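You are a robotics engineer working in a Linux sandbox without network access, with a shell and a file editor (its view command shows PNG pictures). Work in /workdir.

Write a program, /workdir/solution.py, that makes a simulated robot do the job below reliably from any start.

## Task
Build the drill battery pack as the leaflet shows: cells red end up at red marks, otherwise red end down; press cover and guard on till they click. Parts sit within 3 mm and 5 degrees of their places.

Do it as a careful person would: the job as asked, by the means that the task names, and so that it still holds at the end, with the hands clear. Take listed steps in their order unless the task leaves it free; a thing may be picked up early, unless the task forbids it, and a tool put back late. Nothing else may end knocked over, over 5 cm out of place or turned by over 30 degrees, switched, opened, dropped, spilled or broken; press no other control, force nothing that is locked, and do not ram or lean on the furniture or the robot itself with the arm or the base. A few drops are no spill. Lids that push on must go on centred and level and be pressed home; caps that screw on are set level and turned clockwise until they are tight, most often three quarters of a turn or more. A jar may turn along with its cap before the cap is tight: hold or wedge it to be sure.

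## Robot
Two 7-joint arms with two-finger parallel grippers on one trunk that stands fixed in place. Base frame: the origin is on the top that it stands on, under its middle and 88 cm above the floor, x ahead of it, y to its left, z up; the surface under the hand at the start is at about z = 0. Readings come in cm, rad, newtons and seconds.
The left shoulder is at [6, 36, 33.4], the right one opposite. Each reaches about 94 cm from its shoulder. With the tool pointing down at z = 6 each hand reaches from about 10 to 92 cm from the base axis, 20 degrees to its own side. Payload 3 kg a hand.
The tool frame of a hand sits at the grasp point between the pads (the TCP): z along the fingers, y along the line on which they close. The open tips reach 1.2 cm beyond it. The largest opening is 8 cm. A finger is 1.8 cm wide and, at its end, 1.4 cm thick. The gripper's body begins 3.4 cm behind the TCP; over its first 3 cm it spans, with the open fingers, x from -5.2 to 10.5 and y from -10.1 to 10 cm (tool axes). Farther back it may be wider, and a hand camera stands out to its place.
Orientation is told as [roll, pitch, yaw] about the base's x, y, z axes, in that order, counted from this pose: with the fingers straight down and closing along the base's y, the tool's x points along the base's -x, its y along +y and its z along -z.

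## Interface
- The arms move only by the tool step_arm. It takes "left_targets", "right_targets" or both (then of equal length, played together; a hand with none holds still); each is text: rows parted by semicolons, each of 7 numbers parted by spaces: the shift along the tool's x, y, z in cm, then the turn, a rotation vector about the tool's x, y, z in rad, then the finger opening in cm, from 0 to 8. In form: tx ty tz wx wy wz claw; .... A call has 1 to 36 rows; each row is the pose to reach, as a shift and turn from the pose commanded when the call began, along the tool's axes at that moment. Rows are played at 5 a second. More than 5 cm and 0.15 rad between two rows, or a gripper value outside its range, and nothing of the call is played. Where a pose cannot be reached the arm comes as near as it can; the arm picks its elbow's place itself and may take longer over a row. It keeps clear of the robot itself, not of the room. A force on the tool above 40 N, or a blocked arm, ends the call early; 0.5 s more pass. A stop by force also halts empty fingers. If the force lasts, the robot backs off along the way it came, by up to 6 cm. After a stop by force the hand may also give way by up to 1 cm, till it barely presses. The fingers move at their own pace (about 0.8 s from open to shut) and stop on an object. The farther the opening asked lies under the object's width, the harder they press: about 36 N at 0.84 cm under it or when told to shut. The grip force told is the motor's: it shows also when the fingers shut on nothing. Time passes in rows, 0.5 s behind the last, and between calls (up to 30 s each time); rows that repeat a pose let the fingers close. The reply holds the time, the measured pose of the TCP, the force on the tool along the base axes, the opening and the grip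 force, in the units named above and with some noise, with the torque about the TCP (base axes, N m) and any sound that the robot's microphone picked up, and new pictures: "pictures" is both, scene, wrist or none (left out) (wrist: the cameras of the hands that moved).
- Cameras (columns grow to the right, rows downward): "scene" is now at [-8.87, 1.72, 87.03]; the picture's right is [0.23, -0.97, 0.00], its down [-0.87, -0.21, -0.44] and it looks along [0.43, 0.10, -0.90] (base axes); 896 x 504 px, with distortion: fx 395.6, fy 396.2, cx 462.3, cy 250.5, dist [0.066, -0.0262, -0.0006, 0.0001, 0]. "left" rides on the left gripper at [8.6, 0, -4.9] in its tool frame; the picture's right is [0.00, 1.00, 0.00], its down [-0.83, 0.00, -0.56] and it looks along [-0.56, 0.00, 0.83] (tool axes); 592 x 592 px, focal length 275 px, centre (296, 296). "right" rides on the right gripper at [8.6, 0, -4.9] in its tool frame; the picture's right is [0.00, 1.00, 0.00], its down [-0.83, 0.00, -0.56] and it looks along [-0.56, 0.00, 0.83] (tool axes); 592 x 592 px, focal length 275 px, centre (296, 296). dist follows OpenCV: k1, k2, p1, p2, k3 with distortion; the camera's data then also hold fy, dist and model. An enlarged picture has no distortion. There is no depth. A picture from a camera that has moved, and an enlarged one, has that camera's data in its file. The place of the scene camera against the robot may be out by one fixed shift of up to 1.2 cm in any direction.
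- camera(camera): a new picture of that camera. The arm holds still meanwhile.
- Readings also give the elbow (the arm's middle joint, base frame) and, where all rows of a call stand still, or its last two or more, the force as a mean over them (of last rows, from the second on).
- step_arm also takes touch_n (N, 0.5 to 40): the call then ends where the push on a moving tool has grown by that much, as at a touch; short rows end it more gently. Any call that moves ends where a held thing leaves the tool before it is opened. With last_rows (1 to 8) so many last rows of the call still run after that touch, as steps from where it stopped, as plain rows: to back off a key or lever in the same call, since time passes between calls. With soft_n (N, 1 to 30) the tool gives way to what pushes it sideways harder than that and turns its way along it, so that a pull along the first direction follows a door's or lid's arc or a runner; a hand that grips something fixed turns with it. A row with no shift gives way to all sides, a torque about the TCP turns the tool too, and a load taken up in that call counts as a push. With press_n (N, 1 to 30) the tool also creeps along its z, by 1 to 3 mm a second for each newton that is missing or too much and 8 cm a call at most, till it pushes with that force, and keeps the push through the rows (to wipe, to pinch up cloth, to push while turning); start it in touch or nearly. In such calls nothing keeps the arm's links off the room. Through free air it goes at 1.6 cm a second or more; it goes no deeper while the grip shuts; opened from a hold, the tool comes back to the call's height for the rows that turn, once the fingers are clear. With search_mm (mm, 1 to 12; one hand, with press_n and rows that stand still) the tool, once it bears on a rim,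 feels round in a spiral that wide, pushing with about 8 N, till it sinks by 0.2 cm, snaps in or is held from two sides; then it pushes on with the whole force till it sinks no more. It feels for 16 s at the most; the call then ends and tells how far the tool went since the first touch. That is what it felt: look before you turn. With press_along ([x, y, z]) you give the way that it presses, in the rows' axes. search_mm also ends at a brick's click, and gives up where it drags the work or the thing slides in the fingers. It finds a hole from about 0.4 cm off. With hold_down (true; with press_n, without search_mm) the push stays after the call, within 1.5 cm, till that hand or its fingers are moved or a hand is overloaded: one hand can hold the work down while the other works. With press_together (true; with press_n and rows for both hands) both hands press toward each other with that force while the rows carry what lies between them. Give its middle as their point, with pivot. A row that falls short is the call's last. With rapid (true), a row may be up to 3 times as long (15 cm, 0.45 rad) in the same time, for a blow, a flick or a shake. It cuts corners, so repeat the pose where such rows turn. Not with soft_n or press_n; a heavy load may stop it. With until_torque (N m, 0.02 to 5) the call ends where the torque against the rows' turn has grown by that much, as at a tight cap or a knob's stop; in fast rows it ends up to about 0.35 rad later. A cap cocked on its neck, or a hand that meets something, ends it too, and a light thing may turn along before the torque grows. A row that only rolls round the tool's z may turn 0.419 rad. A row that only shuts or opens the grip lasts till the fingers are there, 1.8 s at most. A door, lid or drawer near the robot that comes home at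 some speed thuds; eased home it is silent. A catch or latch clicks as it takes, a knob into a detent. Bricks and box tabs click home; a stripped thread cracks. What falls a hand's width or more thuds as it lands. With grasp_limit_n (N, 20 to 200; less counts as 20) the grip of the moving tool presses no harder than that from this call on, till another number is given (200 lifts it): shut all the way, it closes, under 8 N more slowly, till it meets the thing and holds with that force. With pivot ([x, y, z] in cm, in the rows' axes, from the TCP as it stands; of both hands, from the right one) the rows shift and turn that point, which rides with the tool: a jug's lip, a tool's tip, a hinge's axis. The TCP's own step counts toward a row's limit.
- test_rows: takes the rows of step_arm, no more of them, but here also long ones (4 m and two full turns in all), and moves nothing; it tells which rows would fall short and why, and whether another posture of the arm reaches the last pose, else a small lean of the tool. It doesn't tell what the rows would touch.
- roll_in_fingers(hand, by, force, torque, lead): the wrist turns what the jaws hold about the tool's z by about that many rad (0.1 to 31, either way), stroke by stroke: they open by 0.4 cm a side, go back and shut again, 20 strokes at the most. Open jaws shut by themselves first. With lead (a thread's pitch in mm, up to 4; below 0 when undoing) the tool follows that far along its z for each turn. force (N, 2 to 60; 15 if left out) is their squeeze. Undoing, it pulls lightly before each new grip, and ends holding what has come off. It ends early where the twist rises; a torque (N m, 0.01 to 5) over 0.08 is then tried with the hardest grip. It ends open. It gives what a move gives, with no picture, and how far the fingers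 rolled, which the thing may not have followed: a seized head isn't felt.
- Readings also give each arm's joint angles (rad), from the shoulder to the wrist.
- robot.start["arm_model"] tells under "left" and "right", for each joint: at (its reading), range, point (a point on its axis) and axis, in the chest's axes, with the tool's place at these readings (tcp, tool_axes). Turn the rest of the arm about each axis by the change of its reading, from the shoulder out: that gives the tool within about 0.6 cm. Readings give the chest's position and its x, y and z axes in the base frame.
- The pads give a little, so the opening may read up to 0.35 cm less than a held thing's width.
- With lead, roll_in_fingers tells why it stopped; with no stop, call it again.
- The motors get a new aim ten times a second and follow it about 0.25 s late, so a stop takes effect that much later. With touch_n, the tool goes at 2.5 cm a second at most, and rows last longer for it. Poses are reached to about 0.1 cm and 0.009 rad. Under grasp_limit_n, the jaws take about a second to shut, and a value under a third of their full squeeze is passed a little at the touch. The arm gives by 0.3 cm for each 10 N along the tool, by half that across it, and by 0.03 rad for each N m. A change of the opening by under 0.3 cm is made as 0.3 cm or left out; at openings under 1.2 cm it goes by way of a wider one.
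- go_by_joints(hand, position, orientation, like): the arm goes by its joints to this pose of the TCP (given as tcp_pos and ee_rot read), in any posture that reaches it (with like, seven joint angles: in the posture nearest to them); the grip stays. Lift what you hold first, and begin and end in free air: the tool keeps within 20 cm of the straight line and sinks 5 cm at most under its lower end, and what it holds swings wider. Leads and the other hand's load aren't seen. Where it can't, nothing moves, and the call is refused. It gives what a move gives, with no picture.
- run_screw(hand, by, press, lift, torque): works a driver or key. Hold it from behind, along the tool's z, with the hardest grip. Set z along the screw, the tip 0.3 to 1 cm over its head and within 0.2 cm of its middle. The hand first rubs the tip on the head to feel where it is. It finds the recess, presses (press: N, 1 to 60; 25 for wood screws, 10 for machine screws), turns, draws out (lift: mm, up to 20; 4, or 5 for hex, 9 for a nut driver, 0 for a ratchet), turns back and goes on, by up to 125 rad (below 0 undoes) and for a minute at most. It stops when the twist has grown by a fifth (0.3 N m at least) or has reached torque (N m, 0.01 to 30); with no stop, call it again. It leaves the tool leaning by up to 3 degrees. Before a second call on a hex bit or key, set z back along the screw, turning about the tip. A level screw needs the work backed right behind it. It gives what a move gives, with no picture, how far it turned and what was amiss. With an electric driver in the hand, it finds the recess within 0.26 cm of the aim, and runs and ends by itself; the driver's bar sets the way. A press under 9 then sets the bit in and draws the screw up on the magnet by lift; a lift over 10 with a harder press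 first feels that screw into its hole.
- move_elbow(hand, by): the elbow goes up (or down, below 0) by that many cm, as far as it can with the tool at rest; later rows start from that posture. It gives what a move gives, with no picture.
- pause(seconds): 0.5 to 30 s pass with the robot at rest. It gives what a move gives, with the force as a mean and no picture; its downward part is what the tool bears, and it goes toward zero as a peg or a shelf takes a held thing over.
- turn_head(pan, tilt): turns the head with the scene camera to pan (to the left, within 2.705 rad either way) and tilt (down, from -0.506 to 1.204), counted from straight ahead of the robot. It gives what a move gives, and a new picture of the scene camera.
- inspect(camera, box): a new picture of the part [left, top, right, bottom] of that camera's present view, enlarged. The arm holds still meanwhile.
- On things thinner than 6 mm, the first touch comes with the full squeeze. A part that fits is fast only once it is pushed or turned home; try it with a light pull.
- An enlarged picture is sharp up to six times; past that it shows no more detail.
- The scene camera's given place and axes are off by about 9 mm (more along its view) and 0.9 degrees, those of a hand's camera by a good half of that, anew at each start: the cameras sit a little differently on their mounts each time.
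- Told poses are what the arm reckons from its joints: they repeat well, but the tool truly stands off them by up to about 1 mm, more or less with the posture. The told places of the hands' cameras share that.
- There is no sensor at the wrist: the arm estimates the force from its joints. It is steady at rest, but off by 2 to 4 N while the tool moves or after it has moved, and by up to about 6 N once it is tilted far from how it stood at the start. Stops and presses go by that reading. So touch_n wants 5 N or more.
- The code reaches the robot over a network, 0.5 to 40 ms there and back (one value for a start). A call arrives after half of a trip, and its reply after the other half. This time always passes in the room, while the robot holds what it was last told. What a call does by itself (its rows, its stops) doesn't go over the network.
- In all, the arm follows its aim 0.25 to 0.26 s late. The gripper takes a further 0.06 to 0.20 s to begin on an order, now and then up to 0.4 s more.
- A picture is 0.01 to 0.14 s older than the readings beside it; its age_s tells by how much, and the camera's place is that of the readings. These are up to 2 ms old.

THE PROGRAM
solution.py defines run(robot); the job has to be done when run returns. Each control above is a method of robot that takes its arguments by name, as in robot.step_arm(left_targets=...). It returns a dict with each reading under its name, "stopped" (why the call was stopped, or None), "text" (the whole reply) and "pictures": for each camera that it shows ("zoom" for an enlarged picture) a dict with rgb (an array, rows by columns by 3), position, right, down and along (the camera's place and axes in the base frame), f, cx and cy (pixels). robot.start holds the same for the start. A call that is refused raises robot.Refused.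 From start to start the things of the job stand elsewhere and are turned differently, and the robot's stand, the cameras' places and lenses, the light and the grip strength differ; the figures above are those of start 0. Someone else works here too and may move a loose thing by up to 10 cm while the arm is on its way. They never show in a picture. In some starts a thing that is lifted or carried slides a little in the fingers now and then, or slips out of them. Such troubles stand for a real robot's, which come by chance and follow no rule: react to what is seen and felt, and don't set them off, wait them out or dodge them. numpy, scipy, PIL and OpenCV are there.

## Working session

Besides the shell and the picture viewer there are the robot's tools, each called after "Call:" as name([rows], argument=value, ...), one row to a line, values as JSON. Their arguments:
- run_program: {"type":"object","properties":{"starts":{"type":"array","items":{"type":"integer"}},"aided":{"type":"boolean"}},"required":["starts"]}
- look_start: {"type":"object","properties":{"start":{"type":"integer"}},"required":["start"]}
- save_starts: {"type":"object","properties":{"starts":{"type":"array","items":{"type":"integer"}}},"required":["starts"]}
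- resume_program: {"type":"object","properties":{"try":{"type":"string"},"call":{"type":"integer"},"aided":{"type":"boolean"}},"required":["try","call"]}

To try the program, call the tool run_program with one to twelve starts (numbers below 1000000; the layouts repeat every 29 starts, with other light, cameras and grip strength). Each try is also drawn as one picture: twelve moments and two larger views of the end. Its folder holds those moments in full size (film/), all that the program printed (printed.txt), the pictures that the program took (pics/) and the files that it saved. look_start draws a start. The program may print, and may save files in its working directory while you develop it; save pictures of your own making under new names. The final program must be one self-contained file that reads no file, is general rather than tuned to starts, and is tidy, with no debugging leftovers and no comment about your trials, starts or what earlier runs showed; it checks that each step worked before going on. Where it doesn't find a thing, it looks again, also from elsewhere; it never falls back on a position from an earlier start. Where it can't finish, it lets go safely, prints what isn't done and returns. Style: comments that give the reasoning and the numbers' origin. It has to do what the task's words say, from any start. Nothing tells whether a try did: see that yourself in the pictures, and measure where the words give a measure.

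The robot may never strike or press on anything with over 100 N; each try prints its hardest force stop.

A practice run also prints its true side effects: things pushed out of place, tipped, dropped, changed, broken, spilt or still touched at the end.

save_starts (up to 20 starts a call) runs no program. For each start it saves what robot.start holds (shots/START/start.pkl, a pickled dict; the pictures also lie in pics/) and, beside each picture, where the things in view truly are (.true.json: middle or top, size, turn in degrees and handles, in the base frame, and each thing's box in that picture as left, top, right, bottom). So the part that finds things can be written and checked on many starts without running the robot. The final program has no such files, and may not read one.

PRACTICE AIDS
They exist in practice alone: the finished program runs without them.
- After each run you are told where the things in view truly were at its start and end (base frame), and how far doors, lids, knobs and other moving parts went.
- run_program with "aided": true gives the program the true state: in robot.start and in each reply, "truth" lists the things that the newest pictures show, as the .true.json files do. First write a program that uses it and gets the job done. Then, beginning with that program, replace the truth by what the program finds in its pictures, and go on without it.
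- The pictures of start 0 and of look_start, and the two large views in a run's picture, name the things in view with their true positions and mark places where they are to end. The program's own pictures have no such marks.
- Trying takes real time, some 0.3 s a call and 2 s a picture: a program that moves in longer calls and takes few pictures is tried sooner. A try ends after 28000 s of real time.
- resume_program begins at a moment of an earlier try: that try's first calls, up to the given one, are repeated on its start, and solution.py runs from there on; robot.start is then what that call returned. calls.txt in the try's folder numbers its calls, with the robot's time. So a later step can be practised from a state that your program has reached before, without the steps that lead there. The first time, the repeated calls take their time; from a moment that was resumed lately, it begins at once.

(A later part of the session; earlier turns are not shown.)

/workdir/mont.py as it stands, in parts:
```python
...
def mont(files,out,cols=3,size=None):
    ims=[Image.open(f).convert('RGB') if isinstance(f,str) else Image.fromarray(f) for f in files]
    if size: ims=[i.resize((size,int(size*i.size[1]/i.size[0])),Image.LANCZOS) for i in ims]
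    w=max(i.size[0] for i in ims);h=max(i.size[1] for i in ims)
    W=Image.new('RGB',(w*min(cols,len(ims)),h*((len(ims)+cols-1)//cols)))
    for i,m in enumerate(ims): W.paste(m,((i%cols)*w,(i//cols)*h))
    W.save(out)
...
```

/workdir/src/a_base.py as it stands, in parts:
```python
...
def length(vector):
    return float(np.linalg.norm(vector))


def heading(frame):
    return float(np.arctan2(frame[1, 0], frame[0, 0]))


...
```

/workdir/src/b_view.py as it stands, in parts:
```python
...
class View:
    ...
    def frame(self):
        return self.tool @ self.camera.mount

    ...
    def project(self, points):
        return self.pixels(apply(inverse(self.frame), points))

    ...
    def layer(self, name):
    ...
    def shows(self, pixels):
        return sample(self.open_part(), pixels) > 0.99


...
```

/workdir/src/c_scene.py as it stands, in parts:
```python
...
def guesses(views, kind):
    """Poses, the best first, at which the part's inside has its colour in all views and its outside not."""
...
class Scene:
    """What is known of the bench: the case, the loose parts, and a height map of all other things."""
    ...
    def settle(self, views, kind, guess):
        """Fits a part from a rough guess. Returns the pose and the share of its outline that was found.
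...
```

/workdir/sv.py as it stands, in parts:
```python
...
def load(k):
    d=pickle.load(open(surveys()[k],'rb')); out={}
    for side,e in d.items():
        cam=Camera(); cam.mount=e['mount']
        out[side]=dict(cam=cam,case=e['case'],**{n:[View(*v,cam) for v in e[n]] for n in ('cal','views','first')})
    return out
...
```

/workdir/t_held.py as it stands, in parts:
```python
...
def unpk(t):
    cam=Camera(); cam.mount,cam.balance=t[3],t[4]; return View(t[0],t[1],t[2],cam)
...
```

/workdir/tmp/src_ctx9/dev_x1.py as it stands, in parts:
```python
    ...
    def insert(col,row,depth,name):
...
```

```bash
cd /workdir && sed -n 331,620p src/f_job.py; cat src/dev_hooks.py
```

```text
        if not (self.glide(giver, give.tool) and taker.glide(take.tool @ shift(z=-5), hold=1)):
            raise Trouble('the hands did not meet')
        planned = give.tool @ giver.hold.frame
        if not self.find_held(taker, giver):
            taker.glide(take.tool @ shift(z=-7))
            raise Trouble(f'the cell cannot be made out in the {giver.side} hand')
        tool = giver.tool @ giver.hold.frame @ inverse(planned) @ take.tool
        try:
            if not taker.glide(tool @ shift(z=-3), tool, pace=0.6, hold=1, touch_n=TOUCH):
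                raise Trouble('the taking hand touched something')
            self.grasp(taker, part, take.hold)
        except Trouble:
            taker.glide(tool @ shift(z=-7))
            raise
        self.let_go(giver, giver.aim @ shift(z=-7), WIDE)
        self.park(giver)

    def stand_for(self, arm, goals):
        """The best stand for setting the load down at one of the goals."""
        # The last 0.3 cm are left to touch, so fingertips that come a little low are no obstacle.
        stand = best_stand(arm, arm.hold, shift(z=0.3) @ np.array(goals), arm.hold.width + NARROW / 2, Chart(self.scene, [arm.load]))
        if not stand.arm:
            raise Trouble(f'the {arm.side} hand has no room to set the {arm.load.kind} down')
        return stand._replace(tool=shift(z=-0.3) @ stand.tool)

    def hover(self, arm, above):
        if not self.glide(arm, at_height(above, max(arm.aim[2, 3], above[2, 3])), above):
            raise Trouble(f'the {arm.side} hand did not get the {arm.load.kind} above its place')

    def bring_above(self, arm, goals):
        """Carries the load over the best of the goals and returns the tool's pose for setting it exactly there."""
        kind, trim = arm.load.kind, arm.case @ inverse(self.scene.case)     # each arm has its own small errors of place
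        self.park(self.other(arm))
        stand = self.stand_for(arm, goals)
        self.travel(arm, shift(z=HOVERS[kind]) @ stand.tool, stand.joints)
        for _ in range(3):                              # a part that hangs loosely tips again when it is righted
            self.hover(arm, shift(z=HOVERS[kind]) @ trim @ stand.tool)
            if not self.find_held(arm, arm):
                raise Trouble(f'the {kind} cannot be made out in the {arm.side} hand')
            last, stand = stand, self.stand_for(arm, [stand.tool @ stand.hold.frame])
            if length(between(last.tool, stand.tool) * (1, 1, 1, 8, 8, 8)) < 0.6:
                return trim @ stand.tool
        raise Trouble(f'the {kind} does not stay put in the {arm.side} hand')

    def lower(self, arm, tool):
        """Lowers the load to a pose of the tool, or until it touches; returns how far above it stopped."""
        self.glide(arm, at_height(tool, arm.aim[2, 3] - 0.5), shift(z=-0.15) @ tool, pace=0.45, touch_n=TOUCH)
        return arm.tool[2, 3] - tool[2, 3]

    def set_aside(self, arm, goals):
        """Sets the load down on bare wood, by touch."""
        self.park(self.other(arm))
        try:
            stand = self.stand_for(arm, goals)
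        except Trouble:                                 # it has slid into an awkward hold, and the wood will right it
            arm.hold = arm.first_hold
            stand = self.stand_for(arm, goals)
        self.travel(arm, shift(z=5) @ stand.tool, stand.joints)
        self.hover(arm, shift(z=5) @ stand.tool)
        if self.lower(arm, stand.tool) > 2.5:           # more than any slide accounts for
            raise Lost(f'the {arm.load.kind} met something before it was down')
        self.let_go(arm, shift(z=5) @ arm.aim, WIDE)

    def seats(self, step):
        """The poses of a part that finish a step."""
        case = self.scene.case
        if step in self.red_up:
            column, row = step
            return spun(case @ shift(column * PITCH, row * ROW, SEATS['cell']) @ turn(x=0 if self.red_up[step] else PI), 4)
        if step == 'guard':
            return spun(case @ shift(TOWER_X, 0, SEATS[step]), 2)
        return [case @ shift(z=SEATS[step])]

    def fit_in(self, arm, step):
        """Lowers the load into its seat by touch, feeling for the way in where it catches."""
        part, clicks = arm.load, arm.clicks
        for _ in range(3):
            tool = self.bring_above(arm, self.seats(step))
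            if self.lower(arm, tool) > CAUGHT[part.kind]:
                arm.push(10, 3, search_mm=3)
                self.check_load(arm)
            if arm.tool[2, 3] - tool[2, 3] < CAUGHT[part.kind]:
                break
        else:
            raise Trouble(f'the {part.kind} does not go in')
        fast = step in ('cover', 'guard') and self.press_home(arm, clicks)
        self.let_go(arm, at_height(arm.aim, max(CLEAR, arm.aim[2, 3] + 6)), NARROW)
        if part.kind != 'cell' and not fast:            # the cells are looked at together
            self.confirm(arm, part)
        self.scene.parts.remove(part)
        self.scene.packed[step] = Part(part.kind, self.seats(step)[0])
        if step in ('cover', 'guard') and not fast:
            self.unclicked.append(step)
            self.press_on_top(step)

    def press_home(self, arm, clicks):
        """Presses harder and harder until there is one more click than so many; returns whether there is."""
        for force in (20, 30, 30):
            if arm.clicks == clicks:
                arm.push(force, 8)
        if arm.clicks == clicks:                        # 30 N is the most to be asked for; each further mm adds 3 N
            arm.glide(shift(z=-0.25) @ arm.aim, pace=0.05, hold=3)
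        arm.push(3, 8)                                  # else the hand would spring down when it lets go
        return arm.clicks > clicks

    def press_on_top(self, kind):
        """Presses a part home with shut fingertips, which cannot slide along it as a grip can."""
        x, top = (-1, COVER_TOP) if kind == 'cover' else (0, GUARD_TOP)     # beside the cover's chimney
        spot = self.scene.packed[kind].frame @ tool_pose((x, 0, top + TIP + 3))
        chart = Chart(self.scene)
        stand = min((best_stand(arm, Hold(np.eye(4), 0, 0, 0), spun(spot, 4), 0, chart) for arm in self.arms),
                    key=lambda each: each.cost)
        if not stand.arm:
            raise Trouble(f'no hand can press on the {kind}')
        arm, clicks = stand.arm, stand.arm.clicks
        self.park(self.other(arm))
        self.travel(arm, stand.tool, stand.joints)
        arm.set_grip(0)
        fast = arm.glide(stand.tool) and self.lower(arm, shift(z=-3) @ stand.tool) < 1.5 and self.press_home(arm, clicks)
        arm.glide(shift(z=3) @ stand.tool)
        if not fast:
            raise Trouble(f'the {kind} does not click')
        self.unclicked.remove(kind)

    def confirm(self, arm, part):
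        """Looks whether a part that has been let go sits at its place, rather than on a pin or a rim."""
        seat, view = arm.case @ inverse(self.scene.case) @ self.seats(part.kind)[0], arm.look()
        frame, share = seat, 0.0
        for rise, lean in ((0, 0), (1, 0), (0.5, 0.07), (0.5, -0.07), (2, 0)):
            if share < 0.7:
                fit = fit_part([view], part.kind, seat @ shift(z=rise) @ turn(y=lean), [0.3, 0.3, 0.3, 0.05, 0.05, 0.05],
                               (0.6, 0.3, 0.15, 0.1))
                frame, share = max((frame, share), fit, key=lambda each: each[1])
        if share < 0.5 and shown([view], apply(seat, probes(part.kind, -0.3)), SHAPES[part.kind][0][5]) < 0.3:
            raise Lost(f'the {part.kind} is not on the pack')
        if share > 0.6 and length(between(seat, frame) * (1, 1, 1, 5, 5, 5)) > CAUGHT[part.kind] + 0.15:
            part.frame = frame
            raise Trouble(f'the {part.kind} sits askew')

    # -- the steps

    def fetch(self, route):
        """Takes a route's part into the hand that is to set it down, and returns that arm."""
        _, part, pick, place = route
        self.avoid.append((pick.arm.side, pick.tool))
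        self.reach(part, pick)
        self.grasp(pick.arm, part, pick.hold)
        self.draw_out(pick.arm)
        if place.arm is not pick.arm:
            self.hand_over(pick.arm)
        self.avoid.pop()
        return place.arm

    def plan(self, scene, parts, step, limit=WORST_COST):
        """The best route for a step, or None; and the free spots, if it first leads to one of those.

        Only the guard is easier to take for such a detour, as any grip will do for it then.
        """
        direct = best_route(self.arms, scene, parts, self.seats(step), self.avoid, limit)
        limit = (direct.cost if direct else limit) - DETOUR_COST
        if limit > 0 and (step == 'guard' or not direct):
            spots = free_spots(self.arms, scene, parts[0])
            aside = best_route(self.arms, scene, parts, spots, self.avoid, limit, exact=False)
            if aside:
                return aside._replace(cost=aside.cost + DETOUR_COST), spots
        return direct, None

    def plan_shove(self, parts, step):
        """The shove that opens the best route for a step, or None."""
        best, limit = None, WORST_COST
        for part in parts:
            frame = part.frame
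            for stand, move in shoves(self.arms, self.scene, part, self.avoid):
                part.frame = shift(*move) @ frame
                route, _ = self.plan(self.scene, [part], step, limit - stand.cost)
                part.frame = frame
                if route:
                    best, limit = (part, stand, move), stand.cost + route.cost
        return best

    def move_out(self, part, spots, limit=WORST_COST):
        """Takes a part to one of the spots, if that costs less than the limit."""
        route = best_route(self.arms, self.scene, [part], spots, self.avoid, limit, exact=False)
        if route:
            self.set_aside(self.fetch(route), spots)

    def free_tucked(self):
        """Moves out what lies under something, for the hand needs the room over the empty case to draw it back."""
        chart = Chart(self.scene, self.scene.parts)
        for part in self.scene.parts:
            points = apply(part.frame, skin(part.kind, 0.8))
            if headroom(points, points[:, 2].max() + 2, chart) < 3 and not self.scene.inside(JIG, part.frame[:3, 3]):
                self.move_out(part, free_spots(self.arms, self.scene, part, lying=True))

    def free_guard(self):
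        """Moves the guard to an open spot beforehand, if the covered pack would stand in the hand's way."""
        for guard in [part for part in self.scene.parts if part.kind == 'guard']:
            later = copy(self.scene)
            later.packed = {**later.packed, 'cover': Part('cover', self.seats('cover')[0])}
            spots = free_spots(self.arms, later, guard)
            later.parts = [guard]
            route, _ = self.plan(later, [guard], 'guard')
            self.move_out(guard, spots, (route.cost if route else WORST_COST) - DETOUR_COST - 1)    # it has to gain something

    def do(self, step):
        """Puts one part into the pack. One that lies awkwardly is first shoved aside or set down better."""
        kind = 'cell' if step in self.red_up else step
        for _ in range(5):
            parts = [part for part in self.scene.parts if part.kind == kind]
            if not parts:
                raise Lost(f'there is no {kind} to be seen')
            parts = [part for part in parts if self.scene.inside(JIG, part.frame[:3, 3], -1)] or parts  # those are in the way
            route, spots = self.plan(self.scene, parts, step)
            shove = not route and self.plan_shove(parts, step)      # the last resort, for the part may turn instead of moving
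            if shove:
                self.shove(*shove)
            elif not route:
                raise Lost(f'no hand can take the {kind}')
            elif spots:
                self.set_aside(self.fetch(route), spots)
            else:
                return self.fit_in(self.fetch(route), step)
        raise Trouble(f'the {kind} cannot be brought to the pack')

    def steps_left(self):
        """The leaflet's steps that are not done: back row, front row, plate, cover, guard."""
        back = int(np.sign(self.scene.case[0, 1]))      # the row that is farther from the robot
        steps = [(column, row) for row in (back, -back) for column in range(-2, 3)] + ['plate', 'cover', 'guard']
        return [step for step in steps if step not in self.scene.packed]

    def build(self):
        """Works through the steps. After a trouble, what is held is put down and what is lost is looked for."""
        failures, lost = 0, False
        for _ in range(60):                             # the 13 steps, with plenty of repeats
            try:
                if not self.scene:
                    self.survey(2 * failures)
                for arm in self.arms:
                    if arm.load:
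                        self.set_aside(arm, free_spots(self.arms, self.scene, arm.load, lying=True))
                if lost:
                    self.look_again(failures)
                    lost = False
                if not self.scene.packed and failures < 4:
                    self.free_tucked()
                if self.steps_left()[0] == 'plate':
                    if self.check_cells() or self.steps_left()[0] != 'plate':
                        raise Lost('a cell is not in its pocket as marked')
                    if failures < 4:
                        self.free_guard()
                self.do(self.steps_left()[0])
                failures = 0
            except (Trouble, self.robot.Refused) as trouble:
                failures, lost = failures + 1, bool(self.scene) and (lost or isinstance(trouble, Lost))
                print(f'Trouble: {trouble}.')
            if failures == 8 or self.scene and not self.steps_left():
                break

    def withdraw(self, arm):
        """Leaves the hand empty and clear. A part that is still held goes down on whatever is under it."""
        try:
            if arm.load:
                start = arm.aim
                self.lower(arm, at_height(start, TIP))
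                self.let_go(arm, start, WIDE)
            self.park(arm)
        except (Trouble, self.robot.Refused) as trouble:
            print(f'Trouble: {trouble}.')

    def report(self):
        if not self.scene:
            return 'Not done: the whole pack.'
        left = self.steps_left()
        cells = sum(step in self.red_up for step in left)
        missing = ([f'{cells} of the cells'] * (cells > 0) + [f'the {step}' for step in left[cells:]]
                   + [f"the {kind}'s click" for kind in self.unclicked])
        return f"Not done: {', '.join(missing)}." if missing else 'The pack is built.'


def run(robot):
    job = Job(robot)
    job.build()
    for arm in job.arms:
        job.withdraw(arm)
    print(job.report())


# ======== dev hooks
import pickle, time, traceback
np.set_printoptions(precision=3, suppress=True, linewidth=200)
LOG = open('log.txt', 'w')
def log(*a): print(*a, file=LOG, flush=True)
def pk(v): return (dict(rgb=v.raw, f=v.focal, cx=v.centre[0]+.5, cy=v.centre[1]+.5), v.tool, v.opening, v.camera.mount, v.camera.balance)
class Spy:
    def __init__(s, r): s.r, s.n, s.t, s.pics = r, 0, 0, 0
    def __getattr__(s, name):
        a = getattr(s.r, name)
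        if name in ('start', 'Refused'): return a
        def f(**k):
            s.n += 1
            try: r = a(**k)
            except s.r.Refused as e:
                s.n -= 1; log('  %s REFUSED %s' % (name, str(e)[:100]), k.get('hand'), np.round(k.get('position', 0), 1), np.round(k.get('orientation', 0), 2), np.round(k.get('like', 0), 1)); raise
            s.t = r.get('time', s.t)
            odd = [l for l in r['text'].split('\n') if not l.startswith(('left_', 'right_', 'time', 'chest', 'head', 'truth', 'left joints allow', 'right joints allow', 'hardest', 'stops so far', 'every row'))]
            if name in ('step_arm', 'go_by_joints'):
                h = k.get('hand') or ('left' if 'left_targets' in k else 'right')
                log('  #%d %.1f %s %s' % (s.n, s.t, name[:4], h[0]), np.round(r[h+'_tcp_pos'], 2), 'o%.2f' % r[h+'_opening'], 'F', r[h+'_contact_force'], 'q', np.round(r[h+'_joint angles'], 1), {x: y for x, y in k.items() if x.endswith(('_n', '_mm'))} or '', ' | '.join(odd)[:700 if 'press_n' in k else 200])
            elif name == 'test_rows' and odd: log('  #%d' % s.n, name, ' | '.join(odd)[:200])
            elif name != 'test_rows': log('  #%d %s' % (s.n, name))
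            return r
        return f
def wrap(cls, name, before=None, after=None):
    old = getattr(cls, name)
    def f(s, *a, **k):
        if before: before(s, *a)
        r = old(s, *a, **k)
        if after: after(s, r, *a)
        return r
    setattr(cls, name, f)
def d_stand(s): return '%s c%.1f tilt%.2f yaw%.0f' % (s.arm.side[0], s.cost, np.arccos(np.clip(-s.tool[2, 2], -1, 1)), np.degrees(np.arctan2(-s.tool[1, 0], -s.tool[0, 0])))
def dump(job):
    st = dict(arms=[dict(mount=a.camera.mount, balance=a.camera.balance, case=a.case, parked=a.parked) for a in job.arms], red_up=job.red_up, hues=job.scene.hues, others=job.scene.others,
              parts=[(p.kind, p.frame) for p in job.scene.parts], done={k: (p.kind, p.frame) for k, p in job.scene.packed.items()}, free=np.packbits(job.scene.free))
    pickle.dump(st, open('state%03d.pkl' % job.robot.n, 'wb'))
wrap(Job, 'do', lambda s, step: (log('STEP', step, 'after call', s.robot.n, 'cpu %.0f' % time.process_time()), dump(s) if step in ((-2, 1), 'plate', 'cover', 'guard') else 0))
wrap(Job, 'fetch', lambda s, r: log(' route %.1f' % r.cost, r.part.kind, r.part.frame[:3, 3].round(1), r.part.frame[:3, 2].round(2), d_stand(r.pick), 'gap', r.pick.hold.gap, '->', d_stand(r.place)))
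wrap(Job, 'shove', lambda s, part, stand, move: log(' SHOVE', part.kind, part.frame[:3, 3], d_stand(stand), stand.tool[:3, 3], stand.tool[:3, 1], move))
wrap(Job, 'set_aside', lambda s, *a: log(' ASIDE'))
wrap(Job, 'confirm', lambda s, *a: LAST.update(share=0, n=0), lambda s, r, arm, part: log('  confirm %.2f (%d)' % (LAST['share'], LAST['n']), LAST['frame'][:3, 3]-s.seats(part.kind)[0][:3, 3]))
wrap(Job, 'press_home', None, lambda s, r, *a: log('  press_home', r))
wrap(Job, 'find_parts', lambda s, views, known: pickle.dump([pk(v) for v in views], open('views%03d.pkl' % s.robot.n, 'wb')), lambda s, r, views, known: log(' found', r, [(p.kind[:2], *p.frame[:2, 3].round(1).tolist(), round(float(p.frame[2, 2]), 2)) for p in s.scene.parts]))
wrap(Job, 'calibrate', None, lambda s, r, arm, lift: log(' cal', arm.side, arm.case[:3, 3], heading(arm.case), between(pose(CAMERA_PLACE, CAMERA_AXES), arm.camera.mount)))
wrap(Scene, 'refit', None, lambda s, r, view, part: log('  refit %.2f' % r[1], r[0][:3, 3]-part.frame[:3, 3], between(part.frame, r[0])[3:]))
_fit = fit_part
LAST = {}
def fit_part(views, kind, *a, **k):
    r = _fit(views, kind, *a, **k); LAST['share'] = max(LAST.get('share', 0), r[1]); LAST['n'] = LAST.get('n', 0)+1; LAST['view'] = views[-1] if views else None; LAST['frame'] = r[0]; return r
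def _held_before(s, viewer, holder): LAST.update(hold=holder.hold.frame, share=0, n=0)
def _held(s, r, viewer, holder):
    log('  held %.2f (%d)' % (LAST['share'], LAST['n']), holder.hold.frame[:3, 3]-LAST['hold'][:3, 3], Rotation.from_matrix(holder.hold.frame[:3, :3]@LAST['hold'][:3, :3].T).as_rotvec())
    if holder.load.kind != 'cell' or LAST['share'] < .75: pickle.dump((pk(LAST['view']), holder.load.kind, holder.tool@holder.hold.frame), open('held%03d.pkl' % s.robot.n, 'wb'))
wrap(Job, 'find_held', _held_before, _held)
wrap(Job, 'lower', None, lambda s, r, arm, tool: log('  lowered %.2f' % r, between(tool, arm.tool)))
wrap(Arm, 'push', None, lambda s, r, *a: log('  pushed', r, 'part z %.2f' % ((s.tool@s.hold.frame)[2, 3]-s.case[2, 3]), s.reply[s.side+'_torque']))
_shown = shown
def _cc(s):
    def shown2(*a):
        r = _shown(*a); LAST['cc'].append(round(float(r), 2)); return r
    LAST['cc'] = []; globals()['shown'] = shown2
def _cc2(s, r): globals()['shown'] = _shown; log('  cells', LAST['cc'], len(r))
wrap(Job, 'check_cells', _cc, _cc2)
_init = Trouble.__init__
def _tr(s, *a): log(' TROUBLE', *a); Exception.__init__(s, *a)
Trouble.__init__ = _tr
STATE = None
def restore(job, st):
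    for a, e in zip(job.arms, st['arms']): a.camera.mount, a.camera.balance, a.case, a.parked = e['mount'], e['balance'], e['case'], e['parked']
    sc = job.scene = Scene(job.right.case); job.red_up = st['red_up']; sc.hues, sc.others = st['hues'], st['others']
    sc.free = np.unpackbits(st['free'])[:sc.free.size].reshape(sc.free.shape).astype(bool)
    sc.parts = [Part(*p) for p in st['parts']]; sc.packed = {k: Part(*p) for k, p in st['done'].items()}
_run = run
def run(robot):
    try: _run(Spy(robot))
    except Exception: log(traceback.format_exc()); raise
    log('END cpu %.0f' % time.process_time())

def resumed(robot, start, state):
    full = pickle.load(open('/workdir/shots/%d/start.pkl' % (start % 29), 'rb'))
    log('start keys', [k for k in full if k not in robot.start], list(robot.start['pictures']))
    for k in full: robot.start.setdefault(k, full[k])
    robot.start['pictures'] = full['pictures']
    job = Job(Spy(robot)); restore(job, pickle.load(open('/workdir/runs/' + state, 'rb')))
    return job
```

```bash
cd /workdir && for k in 187 201 194; do echo "=== $k"; grep -v '^  #' runs/033_start$k/log.txt | awk '/STEP plate/{f=1} f' | cut -c1-260; done; cat pic.py t_sv.py t_held.py | head -120
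```

```text
=== 187
STEP plate after call 246 cpu 72
 route 1.8 plate [ 23.5 -11.9   0.9] [-0. -0.  1.] l c1.3 tilt0.25 yaw-134 gap 1.4 -> l c0.2 tilt0.25 yaw0
  refit 0.81 [-0.052  0.071 -0.094] [-0.001 -0.001 -0.001]
  held 0.79 (2) [-0.011 -0.005  0.065] [ 0.003 -0.     0.003]
  lowered -0.10 [-0.032  0.021  0.096  0.001 -0.     0.005]
  confirm 0.94 (1) [-0.033 -0.044 -0.24 ]
STEP cover after call 264 cpu 74
 route 1.2 cover [37.4 -9.2  1. ] [-0.  0.  1.] r c0.6 tilt0.01 yaw0 gap 1.4 -> r c0.6 tilt0.00 yaw0
  refit 0.90 [ 0.002  0.042 -0.017] [-0.003  0.    -0.005]
  held 0.95 (2) [ 0.002  0.002 -0.006] [-0.002  0.008  0.002]
  lowered 0.01 [-0.012  0.001 -0.015  0.     0.003  0.005]
  pushed None part z -1.12 [-0.06, -0.04, 0.13]
  pushed None part z -1.18 [-0.11, -0.06, 0.08]
  pushed None part z -1.17 [0.1, -0.21, 0.05]
  press_home True
STEP guard after call 282 cpu 75
 route 13.2 guard [42.9 17.2  1. ] [0. 0. 1.] l c6.3 tilt0.35 yaw-42 gap 2.6 -> l c0.4 tilt0.35 yaw0
  refit 1.00 [-0.02   0.002 -0.046] [-0.    -0.001  0.013]
 ASIDE
  lowered 0.09 [-0.016 -0.    -0.094  0.    -0.001  0.001]
 route 1.1 guard [26.2 -8.5  1. ] [-0.  0.  1.] r c0.5 tilt0.00 yaw-90 gap 1.4 -> r c0.6 tilt0.00 yaw0
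  refit 0.45 [-0.051 -0.014 -0.002] [-0.    -0.    -0.006]
 TROUBLE the guard is not where it was
 found False []
 found False []
STEP guard after call 326 cpu 103
 TROUBLE there is no guard to be seen
 found False []
 found False []
STEP guard after call 348 cpu 123
 TROUBLE there is no guard to be seen
 found True [('gu', 25.4, -8.5, 1.0)]
 found True [('gu', 25.5, -8.6, 1.0)]
STEP guard after call 370 cpu 128
 route 1.8 guard [25.5 -8.6  0.9] [-0.  0.  1.] l c0.6 tilt0.25 yaw5 gap 1.4 -> l c0.9 tilt0.25 yaw-90
  refit 0.95 [-0.032  0.036 -0.023] [-0.     0.    -0.074]
  held 1.00 (1) [-0.125 -0.009  0.134] [-0.002 -0.007  0.001]
  lowered -0.08 [-0.01   0.046  0.083  0.002 -0.002  0.002]
  pushed None part z 5.89 [0.12, -0.17, 0.01]
  pushed None part z 5.90 [0.03, -0.22, 0.02]
  press_home True
END cpu 129
=== 201
STEP plate after call 236 cpu 57
 route 2.1 plate [19.3 -7.9  0.8] [-0.1  0.   1. ] l c1.6 tilt0.19 yaw-42 gap 1.4 -> l c0.3 tilt0.25 yaw-90
  refit 0.94 [ 0.001  0.023 -0.003] [-0.     0.001 -0.006]
  held 0.94 (2) [-0.039  0.018  0.133] [-0.002  0.008 -0.001]
  lowered -0.06 [-0.04   0.039  0.05   0.003  0.001 -0.001]
  confirm 0.94 (1) [ 0.023 -0.019  0.083]
STEP cover after call 253 cpu 59
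 route 1.2 cover [37.4 -9.2  0.9] [ 0. -0.  1.] r c0.6 tilt0.00 yaw0 gap 1.4 -> r c0.6 tilt0.00 yaw-0
  refit 0.86 [ 0.016 -0.004 -0.004] [-0.    -0.002  0.   ]
  held 0.93 (2) [-0.011 -0.021  0.051] [0.002 0.003 0.002]
  lowered 0.05 [-0.054 -0.057 -0.051  0.     0.005 -0.002]
  pushed None part z -1.08 [-0.19, 0.15, 0.1]
  pushed None part z -1.21 [-0.28, 0.18, 0.02]
  pushed None part z -1.20 [-0.12, 0.09, -0.01]
  press_home True
STEP guard after call 271 cpu 60
 route 11.6 guard [19.5 28.2  0.6] [-0.36  0.01  0.93] r c3.3 tilt0.45 yaw175 gap 8 -> r c0.5 tilt0.45 yaw90
  refit 1.00 [ 0.104 -0.039  0.003] [0.006 0.014 0.03 ]
 ASIDE
  lowered 0.61 [-0.191 -0.03  -0.583 -0.003 -0.002 -0.001]
 route 0.7 guard [32.2 -8.5  1.5] [0. 0. 1.] r c0.1 tilt0.00 yaw-180 gap 1.4 -> r c0.6 tilt0.00 yaw180
  refit 0.45 [ 0.555 -0.066 -0.009] [0.    0.    0.029]
 TROUBLE the guard is not where it was
 found False []
 found False []
STEP guard after call 312 cpu 81
 TROUBLE there is no guard to be seen
 found True [('gu', 50.1, 53.9, 0.94)]
 found True [('gu', 32.1, -8.5, 0.95)]
STEP guard after call 334 cpu 89
 route 4.1 guard [32.1 -8.5  1. ] [ 0.3  -0.02  0.95] l c0.8 tilt0.07 yaw168 gap 1.4 -> l c0.0 tilt0.25 yaw-0
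  refit 0.82 [ 0.058 -0.004 -0.167] [0.003 0.04  0.24 ]
 ASIDE
  lowered 0.29 [ 0.06  -0.    -0.289 -0.005  0.003 -0.002]
 route 1.2 guard [26.2 -8.5  1.2] [-0.  0.  1.] r c0.5 tilt0.01 yaw90 gap 1.4 -> r c0.7 tilt0.00 yaw90
  refit 0.82 [ 0.326 -0.136 -0.031] [ 0.     0.001 -0.001]
  held 0.97 (1) [-0.142  0.015  0.226] [-0.003 -0.011  0.001]
  lowered 0.07 [ 0.006 -0.017 -0.068 -0.005 -0.002 -0.002]
  pushed None part z 6.02 [-0.15, -0.09, -0.02]
  pushed None part z 6.03 [-0.02, -0.18, -0.05]
  press_home True
END cpu 91
=== 194
STEP plate after call 267 cpu 53
 route 2.1 plate [21.7 -9.7  0.9] [-0. -0.  1.] l c1.6 tilt0.25 yaw-34 gap 1.4 -> l c0.2 tilt0.25 yaw-90
  refit 0.96 [-0.028  0.021  0.039] [-0.003  0.002 -0.006]
  held 0.86 (2) [-0.005 -0.017  0.049] [-0.002  0.007 -0.002]
  lowered -0.03 [-0.048  0.018  0.018  0.     0.007 -0.002]
  confirm 0.92 (1) [0.062 0.003 0.038]
STEP cover after call 285 cpu 55
 route 0.7 cover [37.5 -9.2  0.9] [-0.01 -0.    1.  ] r c0.1 tilt0.01 yaw0 gap 1.4 -> r c0.6 tilt0.00 yaw0
  refit 0.90 [-0.137  0.027  0.061] [-0.003 -0.001 -0.001]
  held 0.94 (2) [ 0.032  0.001 -0.038] [-0.002  0.002  0.   ]
  lowered 0.10 [ 0.066 -0.034 -0.098 -0.002 -0.001 -0.001]
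  pushed None part z -1.02 [0.25, 0.11, 0.0]
  pushed None part z -1.13 [0.24, 0.06, -0.09]
  pushed None part z -1.12 [0.42, -0.07, -0.09]
  press_home True
STEP guard after call 305 cpu 56
 route 1.9 guard [ 29.3 -26.4   0.6] [0. 0. 1.] l c0.7 tilt0.25 yaw90 gap 1.4 -> l c1.0 tilt0.25 yaw-90
  refit 0.48 [ 0.044 -0.543 -0.007] [-0.    -0.    -0.006]
 TROUBLE the guard is not where it was
 found False []
 found False []
STEP guard after call 337 cpu 80
 TROUBLE there is no guard to be seen
 found True [('gu', 29.6, -27.1, 0.88)]
 found True [('gu', 29.6, -27.1, 0.88)]
STEP guard after call 359 cpu 86
 route 8.6 guard [ 29.6 -27.1   0.6] [ 0.07 -0.46  0.88] l c2.5 tilt0.00 yaw-16 gap 2.6 -> l c0.0 tilt0.00 yaw0
  refit 0.45 [-0.144  0.115 -0.182] [ 0.051 -0.045  0.104]
 TROUBLE the guard is not where it was
 found True [('gu', 29.6, -27.0, 0.88)]
 found True [('gu', 29.6, -27.0, 0.88)]
STEP guard after call 388 cpu 98
 route 8.4 guard [ 29.6 -27.    0.7] [ 0.07 -0.47  0.88] r c0.7 tilt0.65 yaw76 gap 2.6 -> r c0.1 tilt0.65 yaw0
  refit 0.68 [-0.382  0.173 -0.159] [0.031 0.064 0.167]
 ASIDE
  lowered 0.39 [ 0.235  0.023 -0.311  0.003  0.003 -0.004]
 route 0.8 guard [32.2 -8.4  1.3] [0. 0. 1.] r c0.2 tilt0.00 yaw91 gap 1.4 -> r c0.6 tilt0.00 yaw0
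  refit 0.66 [-0.104 -0.205 -0.029] [-0.     0.    -0.001]
  held 1.00 (1) [-0.158  0.001  0.307] [ 0.003 -0.005 -0.002]
  lowered 0.12 [ 0.015 -0.023 -0.119  0.003 -0.003  0.001]
  pushed None part z 6.07 [-0.02, 0.2, 0.02]
  pushed None part z 6.08 [0.11, 0.07, 0.02]
  press_home True
END cpu 104
# pic.py RUN N... : paths of the pictures taken by my calls N (log numbering)
import sys,re,glob
run='/workdir/runs/'+sys.argv[1]
calls=[int(m.group(1)) for m in re.finditer(r'^  #(\d+) (camera|inspect)',open(run+'/log.txt').read(),re.M)]
pics=[p for p in sorted(glob.glob(run+'/pics/*.png')) if '/000_' not in p]
print(' '.join(pics[calls.index(int(n))] for n in sys.argv[2:]))
# replays surveys offline through Job.survey; saves tmp/st/start<K>/state.pkl
from t_cal2 import *
exec(open('/workdir/src/f_job.py').read())
_settle=Scene.settle; SH=[]
def settle(s,views,kind,guess):
    r=_settle(s,views,kind,guess); SH.append((kind[:2],round(r[1],2))); return r
Scene.settle=settle
def replay(d):
    k=int(d.split('start')[1]); r=Rb(); r.start=pickle.load(open(f'shots/{k%29}/start.pkl','rb')); job=Job(r); vs=run_views(d); t0=time.time()
    first=[]
    for arm in job.arms:
        f=f'{d}/pics/000_{arm.side}.json'; p=json.load(open(f)); p['rgb']=np.array(Image.open(f[:-4]+'png').convert('RGB'))
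        axes=Rotation.from_matrix(np.array([p['right'],p['down'],p['along']]).T).as_matrix()@CAMERA_AXES.T
        first.append(View(p,pose(p['position']-axes@CAMERA_PLACE,axes),8,arm.camera))
        def look(points=None,arm=arm):
            v=vs.pop(0); assert v.side==arm.side[0]; v.camera=arm.camera; return v
        arm.look=look
    job.visit=lambda *a:True; SH.clear()
    views=first+job.calibrate(job.left)+job.calibrate(job.right)
    job.scene=Scene(job.right.case); ok=job.find_parts(views,[])
    print(k,k%29,ok,[round((heading(a.case)+PI/2)*1e3,1) for a in job.arms],' '.join('%s%.2f'%(a if a!='ce' else '',b) for a,b in SH),'%.0fs'%(time.time()-t0),flush=True)
    st=dict(arms=[dict(mount=a.camera.mount, balance=a.camera.balance, case=a.case, parked=a.parked) for a in job.arms], red_up=job.red_up, hues=job.scene.hues, others=job.scene.others,
              parts=[(p.kind, p.frame) for p in job.scene.parts], done={}, free=np.packbits(job.scene.free))
    os.makedirs(f'tmp/st/start{k}',exist_ok=True); pickle.dump(st,open(f'tmp/st/start{k}/state.pkl','wb'))
    return job,views
if __name__=='__main__':
    for d in sys.argv[1:]: replay(d)
from sv import *
def unpk(t):
    cam=Camera(); cam.mount,cam.balance=t[3],t[4]; return View(t[0],t[1],t[2],cam)
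def held(f):
    v,kind,frame=pickle.load(open(f,'rb')); return unpk(v),kind,frame
if __name__=='__main__':
    v,kind,frame=held(sys.argv[1])
    im=draw(v,kind,frame,k=1.5)
    cv2.imwrite('tmp/a.png',im[...,::-1])
```

```bash
cd /workdir && cat sv.py | head -60; ls runs/033_start187 runs/033_start194 | head -70; grep -n -B4 "refit 0.45" runs/033_start187/log.txt runs/033_start201/log.txt runs/033_start194/log.txt | grep camera; grep -n -B4 "refit 0.48" runs/033_start194/log.txt | grep camera; cat mont.py
```

```text
import pickle,glob,sys,time,os
exec(''.join(open(f).read() for f in sorted(glob.glob('/workdir/src/[a-e]_*.py'))))
from mont import mont
np.set_printoptions(precision=3,suppress=True,linewidth=200)
NOM=pose(CAMERA_PLACE,CAMERA_AXES)
def surveys():
    out={}
    for f in sorted(glob.glob('/workdir/runs/*/survey.pkl')):
        if int(f.split('/')[-2][:3])>=13: out[int(f.split('start')[-1].split('/')[0])]=f
    return out
def load(k):
    d=pickle.load(open(surveys()[k],'rb')); out={}
    for side,e in d.items():
        cam=Camera(); cam.mount=e['mount']
        out[side]=dict(cam=cam,case=e['case'],**{n:[View(*v,cam) for v in e[n]] for n in ('cal','views','first')})
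    return out
def draw(v,kind,frame,k=2,col=(0,255,255),im=None):
    if im is None: im=cv2.resize(v.raw,None,fx=k,fy=k,interpolation=cv2.INTER_CUBIC)
    for p,_,_ in outline_of(kind,apply(inverse(frame),v.frame[:3,3]),v.focal):
        for u in (v.project(apply(frame,p))+.5)*k:
            if abs(u).max()<1e4: cv2.circle(im,(int(u[0]),int(u[1])),1,col,-1)
    return im

def saved(run,name,mount=None):
    pic,tool,op,m=pickle.load(open(f'/workdir/runs/{run}/{name}.pkl','rb'))
    cam=Camera(); cam.mount=m if mount is None else mount
    return View(pic,tool,op,cam)
runs/033_start187:
calls.txt
film
film.png
held260.pkl
held276.pkl
held381.pkl
log.txt
pics
printed.txt
solution.py
state056.pkl
state246.pkl
state264.pkl
state282.pkl
state326.pkl
state348.pkl
state370.pkl
views040.pkl
views316.pkl
views326.pkl
views338.pkl
views348.pkl
views360.pkl
views370.pkl

runs/033_start194:
calls.txt
film
film.png
held281.pkl
held299.pkl
held415.pkl
log.txt
pics
printed.txt
solution.py
state070.pkl
state267.pkl
state285.pkl
state305.pkl
state337.pkl
state359.pkl
state388.pkl
views040.pkl
views327.pkl
views337.pkl
views349.pkl
views359.pkl
views378.pkl
views388.pkl
runs/033_start187/log.txt-358-  #304 camera
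runs/033_start201/log.txt-344-  #290 camera
runs/033_start194/log.txt-426-  #363 camera
366-  #312 camera
import sys
from PIL import Image
def mont(files,out,cols=3,size=None):
    ims=[Image.open(f).convert('RGB') if isinstance(f,str) else Image.fromarray(f) for f in files]
    if size: ims=[i.resize((size,int(size*i.size[1]/i.size[0])),Image.LANCZOS) for i in ims]
    w=max(i.size[0] for i in ims);h=max(i.size[1] for i in ims)
    W=Image.new('RGB',(w*min(cols,len(ims)),h*((len(ims)+cols-1)//cols)))
    for i,m in enumerate(ims): W.paste(m,((i%cols)*w,(i//cols)*h))
    W.save(out)
if __name__=='__main__': mont(sys.argv[3:],'/workdir/tmp/a.png',int(sys.argv[1]),int(sys.argv[2]) or None)
```

```bash
cd /workdir && python mont.py 2 592 $(python pic.py 033_start187 304) $(python pic.py 033_start201 290) $(python pic.py 033_start194 312 363)
```

```text
(no output)
```

View /workdir/tmp/a.png

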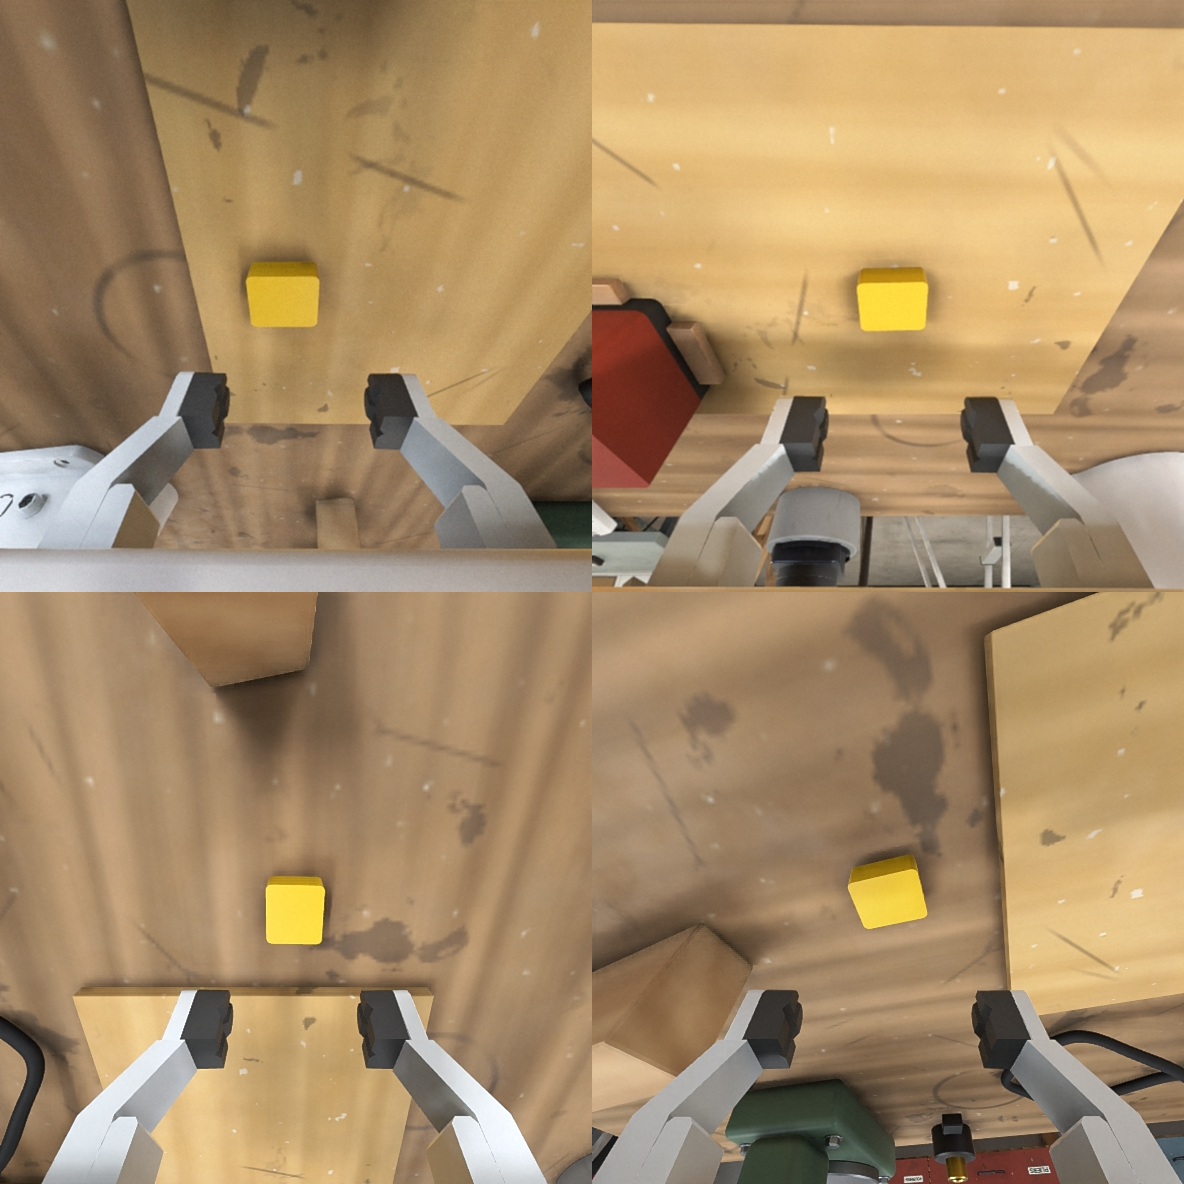

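```bash
cd /workdir && cat > tmp/gv.py <<'E'
import sys; sys.path.insert(0,'/workdir')
from t_held import *
f,x,y,z=sys.argv[1],*map(float,sys.argv[2:5])
vs=[unpk(t) for t in pickle.load(open(f,'rb'))]
ims=[]
for v in vs:
    u=v.project(np.array([x,y,z]))
    if not v.shows(u): continue
    a,b=np.int32(u)
    pad=lambda im:cv2.copyMakeBorder(im,40,40,40,40,cv2.BORDER_CONSTANT)[b:b+80,a:a+80]
    rgb=pad(v.raw); lay=pad(np.uint8(255*v.layer('yellow')))
    print(u.round(), 'dist %.0f'%length(v.frame[:3,3]-(x,y,z)), (v.raw[b,a]*v.camera.balance).round(), (v.raw[min(b+30,591),a]*v.camera.balance).round())
    ims.append(cv2.resize(np.vstack([rgb,np.dstack([lay]*3)]),None,fx=2,fy=2,interpolation=cv2.INTER_NEAREST))
mont(ims,sys.argv[5],9)
E
python tmp/gv.py runs/033_start187/views326.pkl 25.5 -8.6 2.2 tmp/b1.png; python tmp/gv.py runs/033_start194/views337.pkl 29.5 -27 1.2 tmp/b2.png;  python tmp/gv.py runs/033_start201/views312.pkl 32.5 -8.5 2.2 tmp/b3.png; python mont.py 1 0 tmp/b1.png tmp/b2.png tmp/b3.png
```

```text
[530. 323.] dist 53 [224. 179.  47.] [155. 122.  92.]
[410. 294.] dist 43 [202. 159.  32.] [130.  99.  74.]
[321. 285.] dist 39 [231. 183.  39.] [153. 120.  88.]
[297. 272.] dist 44 [243. 194.  48.] [192. 152.  98.]
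[108. 282.] dist 53 [238. 191.  66.] [190. 150.  98.]
[585. 314.] dist 63 [244. 198.  62.] [168. 137. 100.]
[ 35. 267.] dist 71 [246. 202.  72.] [195. 155. 101.]
[543. 264.] dist 52 [228. 192.  84.] [160. 128.  96.]
[431. 178.] dist 38 [242. 199.  51.] [167. 133.  98.]
[185. 295.] dist 49 [252. 213.  88.] [165. 133. 102.]
[  8. 308.] dist 67 [256. 217.  92.] [168. 135. 102.]
[553. 285.] dist 51 [256. 227.  95.] [232. 187. 124.]
[425. 254.] dist 40 [249. 214.  66.] [222. 180. 118.]
[293. 253.] dist 36 [255. 243.  75.] [246. 199. 131.]
[299. 319.] dist 45 [256. 230.  92.] [242. 197. 130.]
[116. 329.] dist 54 [246. 216. 114.] [216. 175. 120.]
[422. 450.] dist 76 [258. 230. 100.] [238. 238. 245.]
[ 52. 304.] dist 73 [258. 232. 123.] [244. 204. 146.]
```

View /workdir/tmp/a.png

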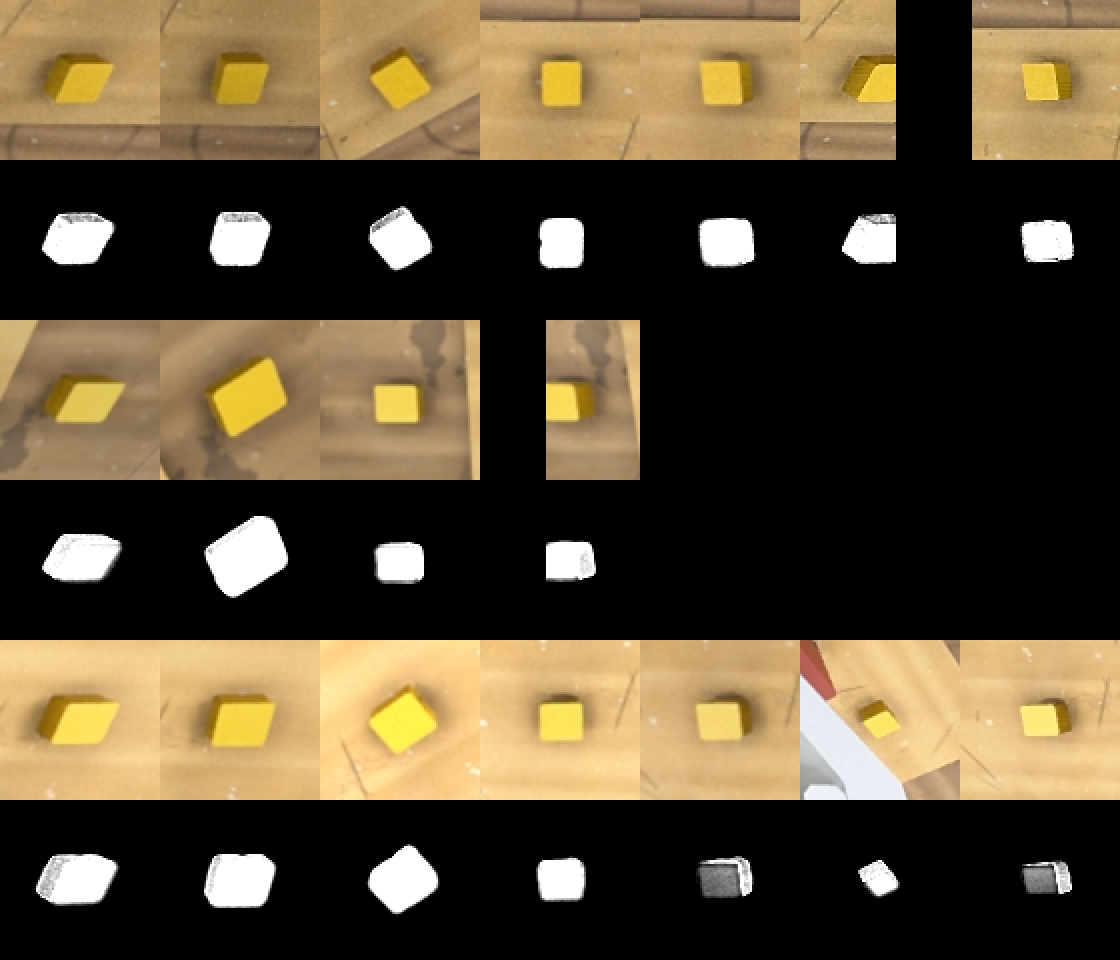

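```bash
cd /workdir && cat > tmp/gd.py <<'E'
import sys; sys.path.insert(0,'/workdir')
from t_held import *
run,n,kind=sys.argv[1:4]
vs=[unpk(t) for t in pickle.load(open(f'runs/{run}/views{n}.pkl','rb'))]
st=pickle.load(open(sorted(glob.glob(f'runs/{run}/state*.pkl'))[-1],'rb'))
sc=Scene(st['arms'][0]['case'])
g=guesses(vs,kind); print(len(g))
tried=[]
for guess in g:
    if any(length(guess[:2,3]-p)<1.9 for p in tried): continue
    tried.append(guess[:2,3])
    f,s=sc.settle(vs,kind,guess); print(guess[:3,3],round(heading(guess),2),'->',f[:3,3],f[:3,2],round(heading(f),2),round(s,2))
    if len(tried)>5: break
E
python tmp/gd.py 033_start187 326 guard;python tmp/gd.py 033_start194 337 guard; python tmp/gd.py 033_start201 312 guard
```

```text
84
[25.3  -8.5   0.45] 0.63 -> [25.472 -8.603  0.919] [ 0. -0.  1.] 1.86 0.53
[57.4  19.4   0.45] 0.0 -> [57.066 19.448  1.328] [0.158 0.073 0.985] -0.03 0.44
[61.   13.1   0.45] 0.63 -> [61.07  13.119  0.   ] [0. 0. 1.] 2.18 0.46
[59.2  16.7   0.45] 0.63 -> [59.145 16.598 -0.   ] [-0. -0.  1.] 2.14 0.43
[53.2  19.7   0.45] 0.0 -> [53.042 19.412  1.11 ] [0.348 0.131 0.928] -0.04 0.35
[50.5  19.4   0.45] 0.31 -> [50.494 19.138  0.96 ] [-0.275  0.209  0.938] 0.21 0.31
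86
[ 29.5  -27.1    0.45] 0.94 -> [ 29.411 -27.048   0.754] [ 0.119 -0.424  0.898] 2.88 0.51
[57.7  19.4   0.45] 0.0 -> [57.36  19.5    1.451] [-0.323  0.2    0.925] -0.0 0.27
[59.8  15.5   0.45] 0.63 -> [59.842 15.676  0.002] [-0.  0.  1.] 2.11 0.26
[58.9  17.6   0.45] 0.63 -> [58.922 17.635  0.006] [0. 0. 1.] 2.05 0.34
[61.6  12.2   0.45] 0.63 -> [61.357 12.424 -0.004] [0. 0. 1.] 0.55 0.38
[61.9   7.4   0.45] 1.26 -> [62.044  7.465  0.   ] [-0.  0.  1.] 2.77 0.3
71
[32.2  -8.5   0.45] 0.94 -> [32.142 -8.384  1.112] [ 0.334 -0.034  0.942] 1.29 0.5
[57.7  19.4   0.45] 0.0 -> [57.198 19.445  1.374] [-0.179  0.036  0.983] 0.02 0.28
[58.9  17.    0.45] 0.63 -> [58.966 16.98  -0.   ] [-0. -0.  1.] 0.58 0.32
[60.4  14.    0.45] 0.31 -> [60.482 13.987  0.006] [-0.  0.  1.] 2.03 0.31
[61.3  12.2   0.45] 0.63 -> [61.268 12.336  0.365] [-0.112 -0.446  0.888] 0.37 0.36
[63.1   6.5   0.45] 0.94 -> [62.808  6.098 -0.003] [0. 0. 1.] 2.47 0.38
```

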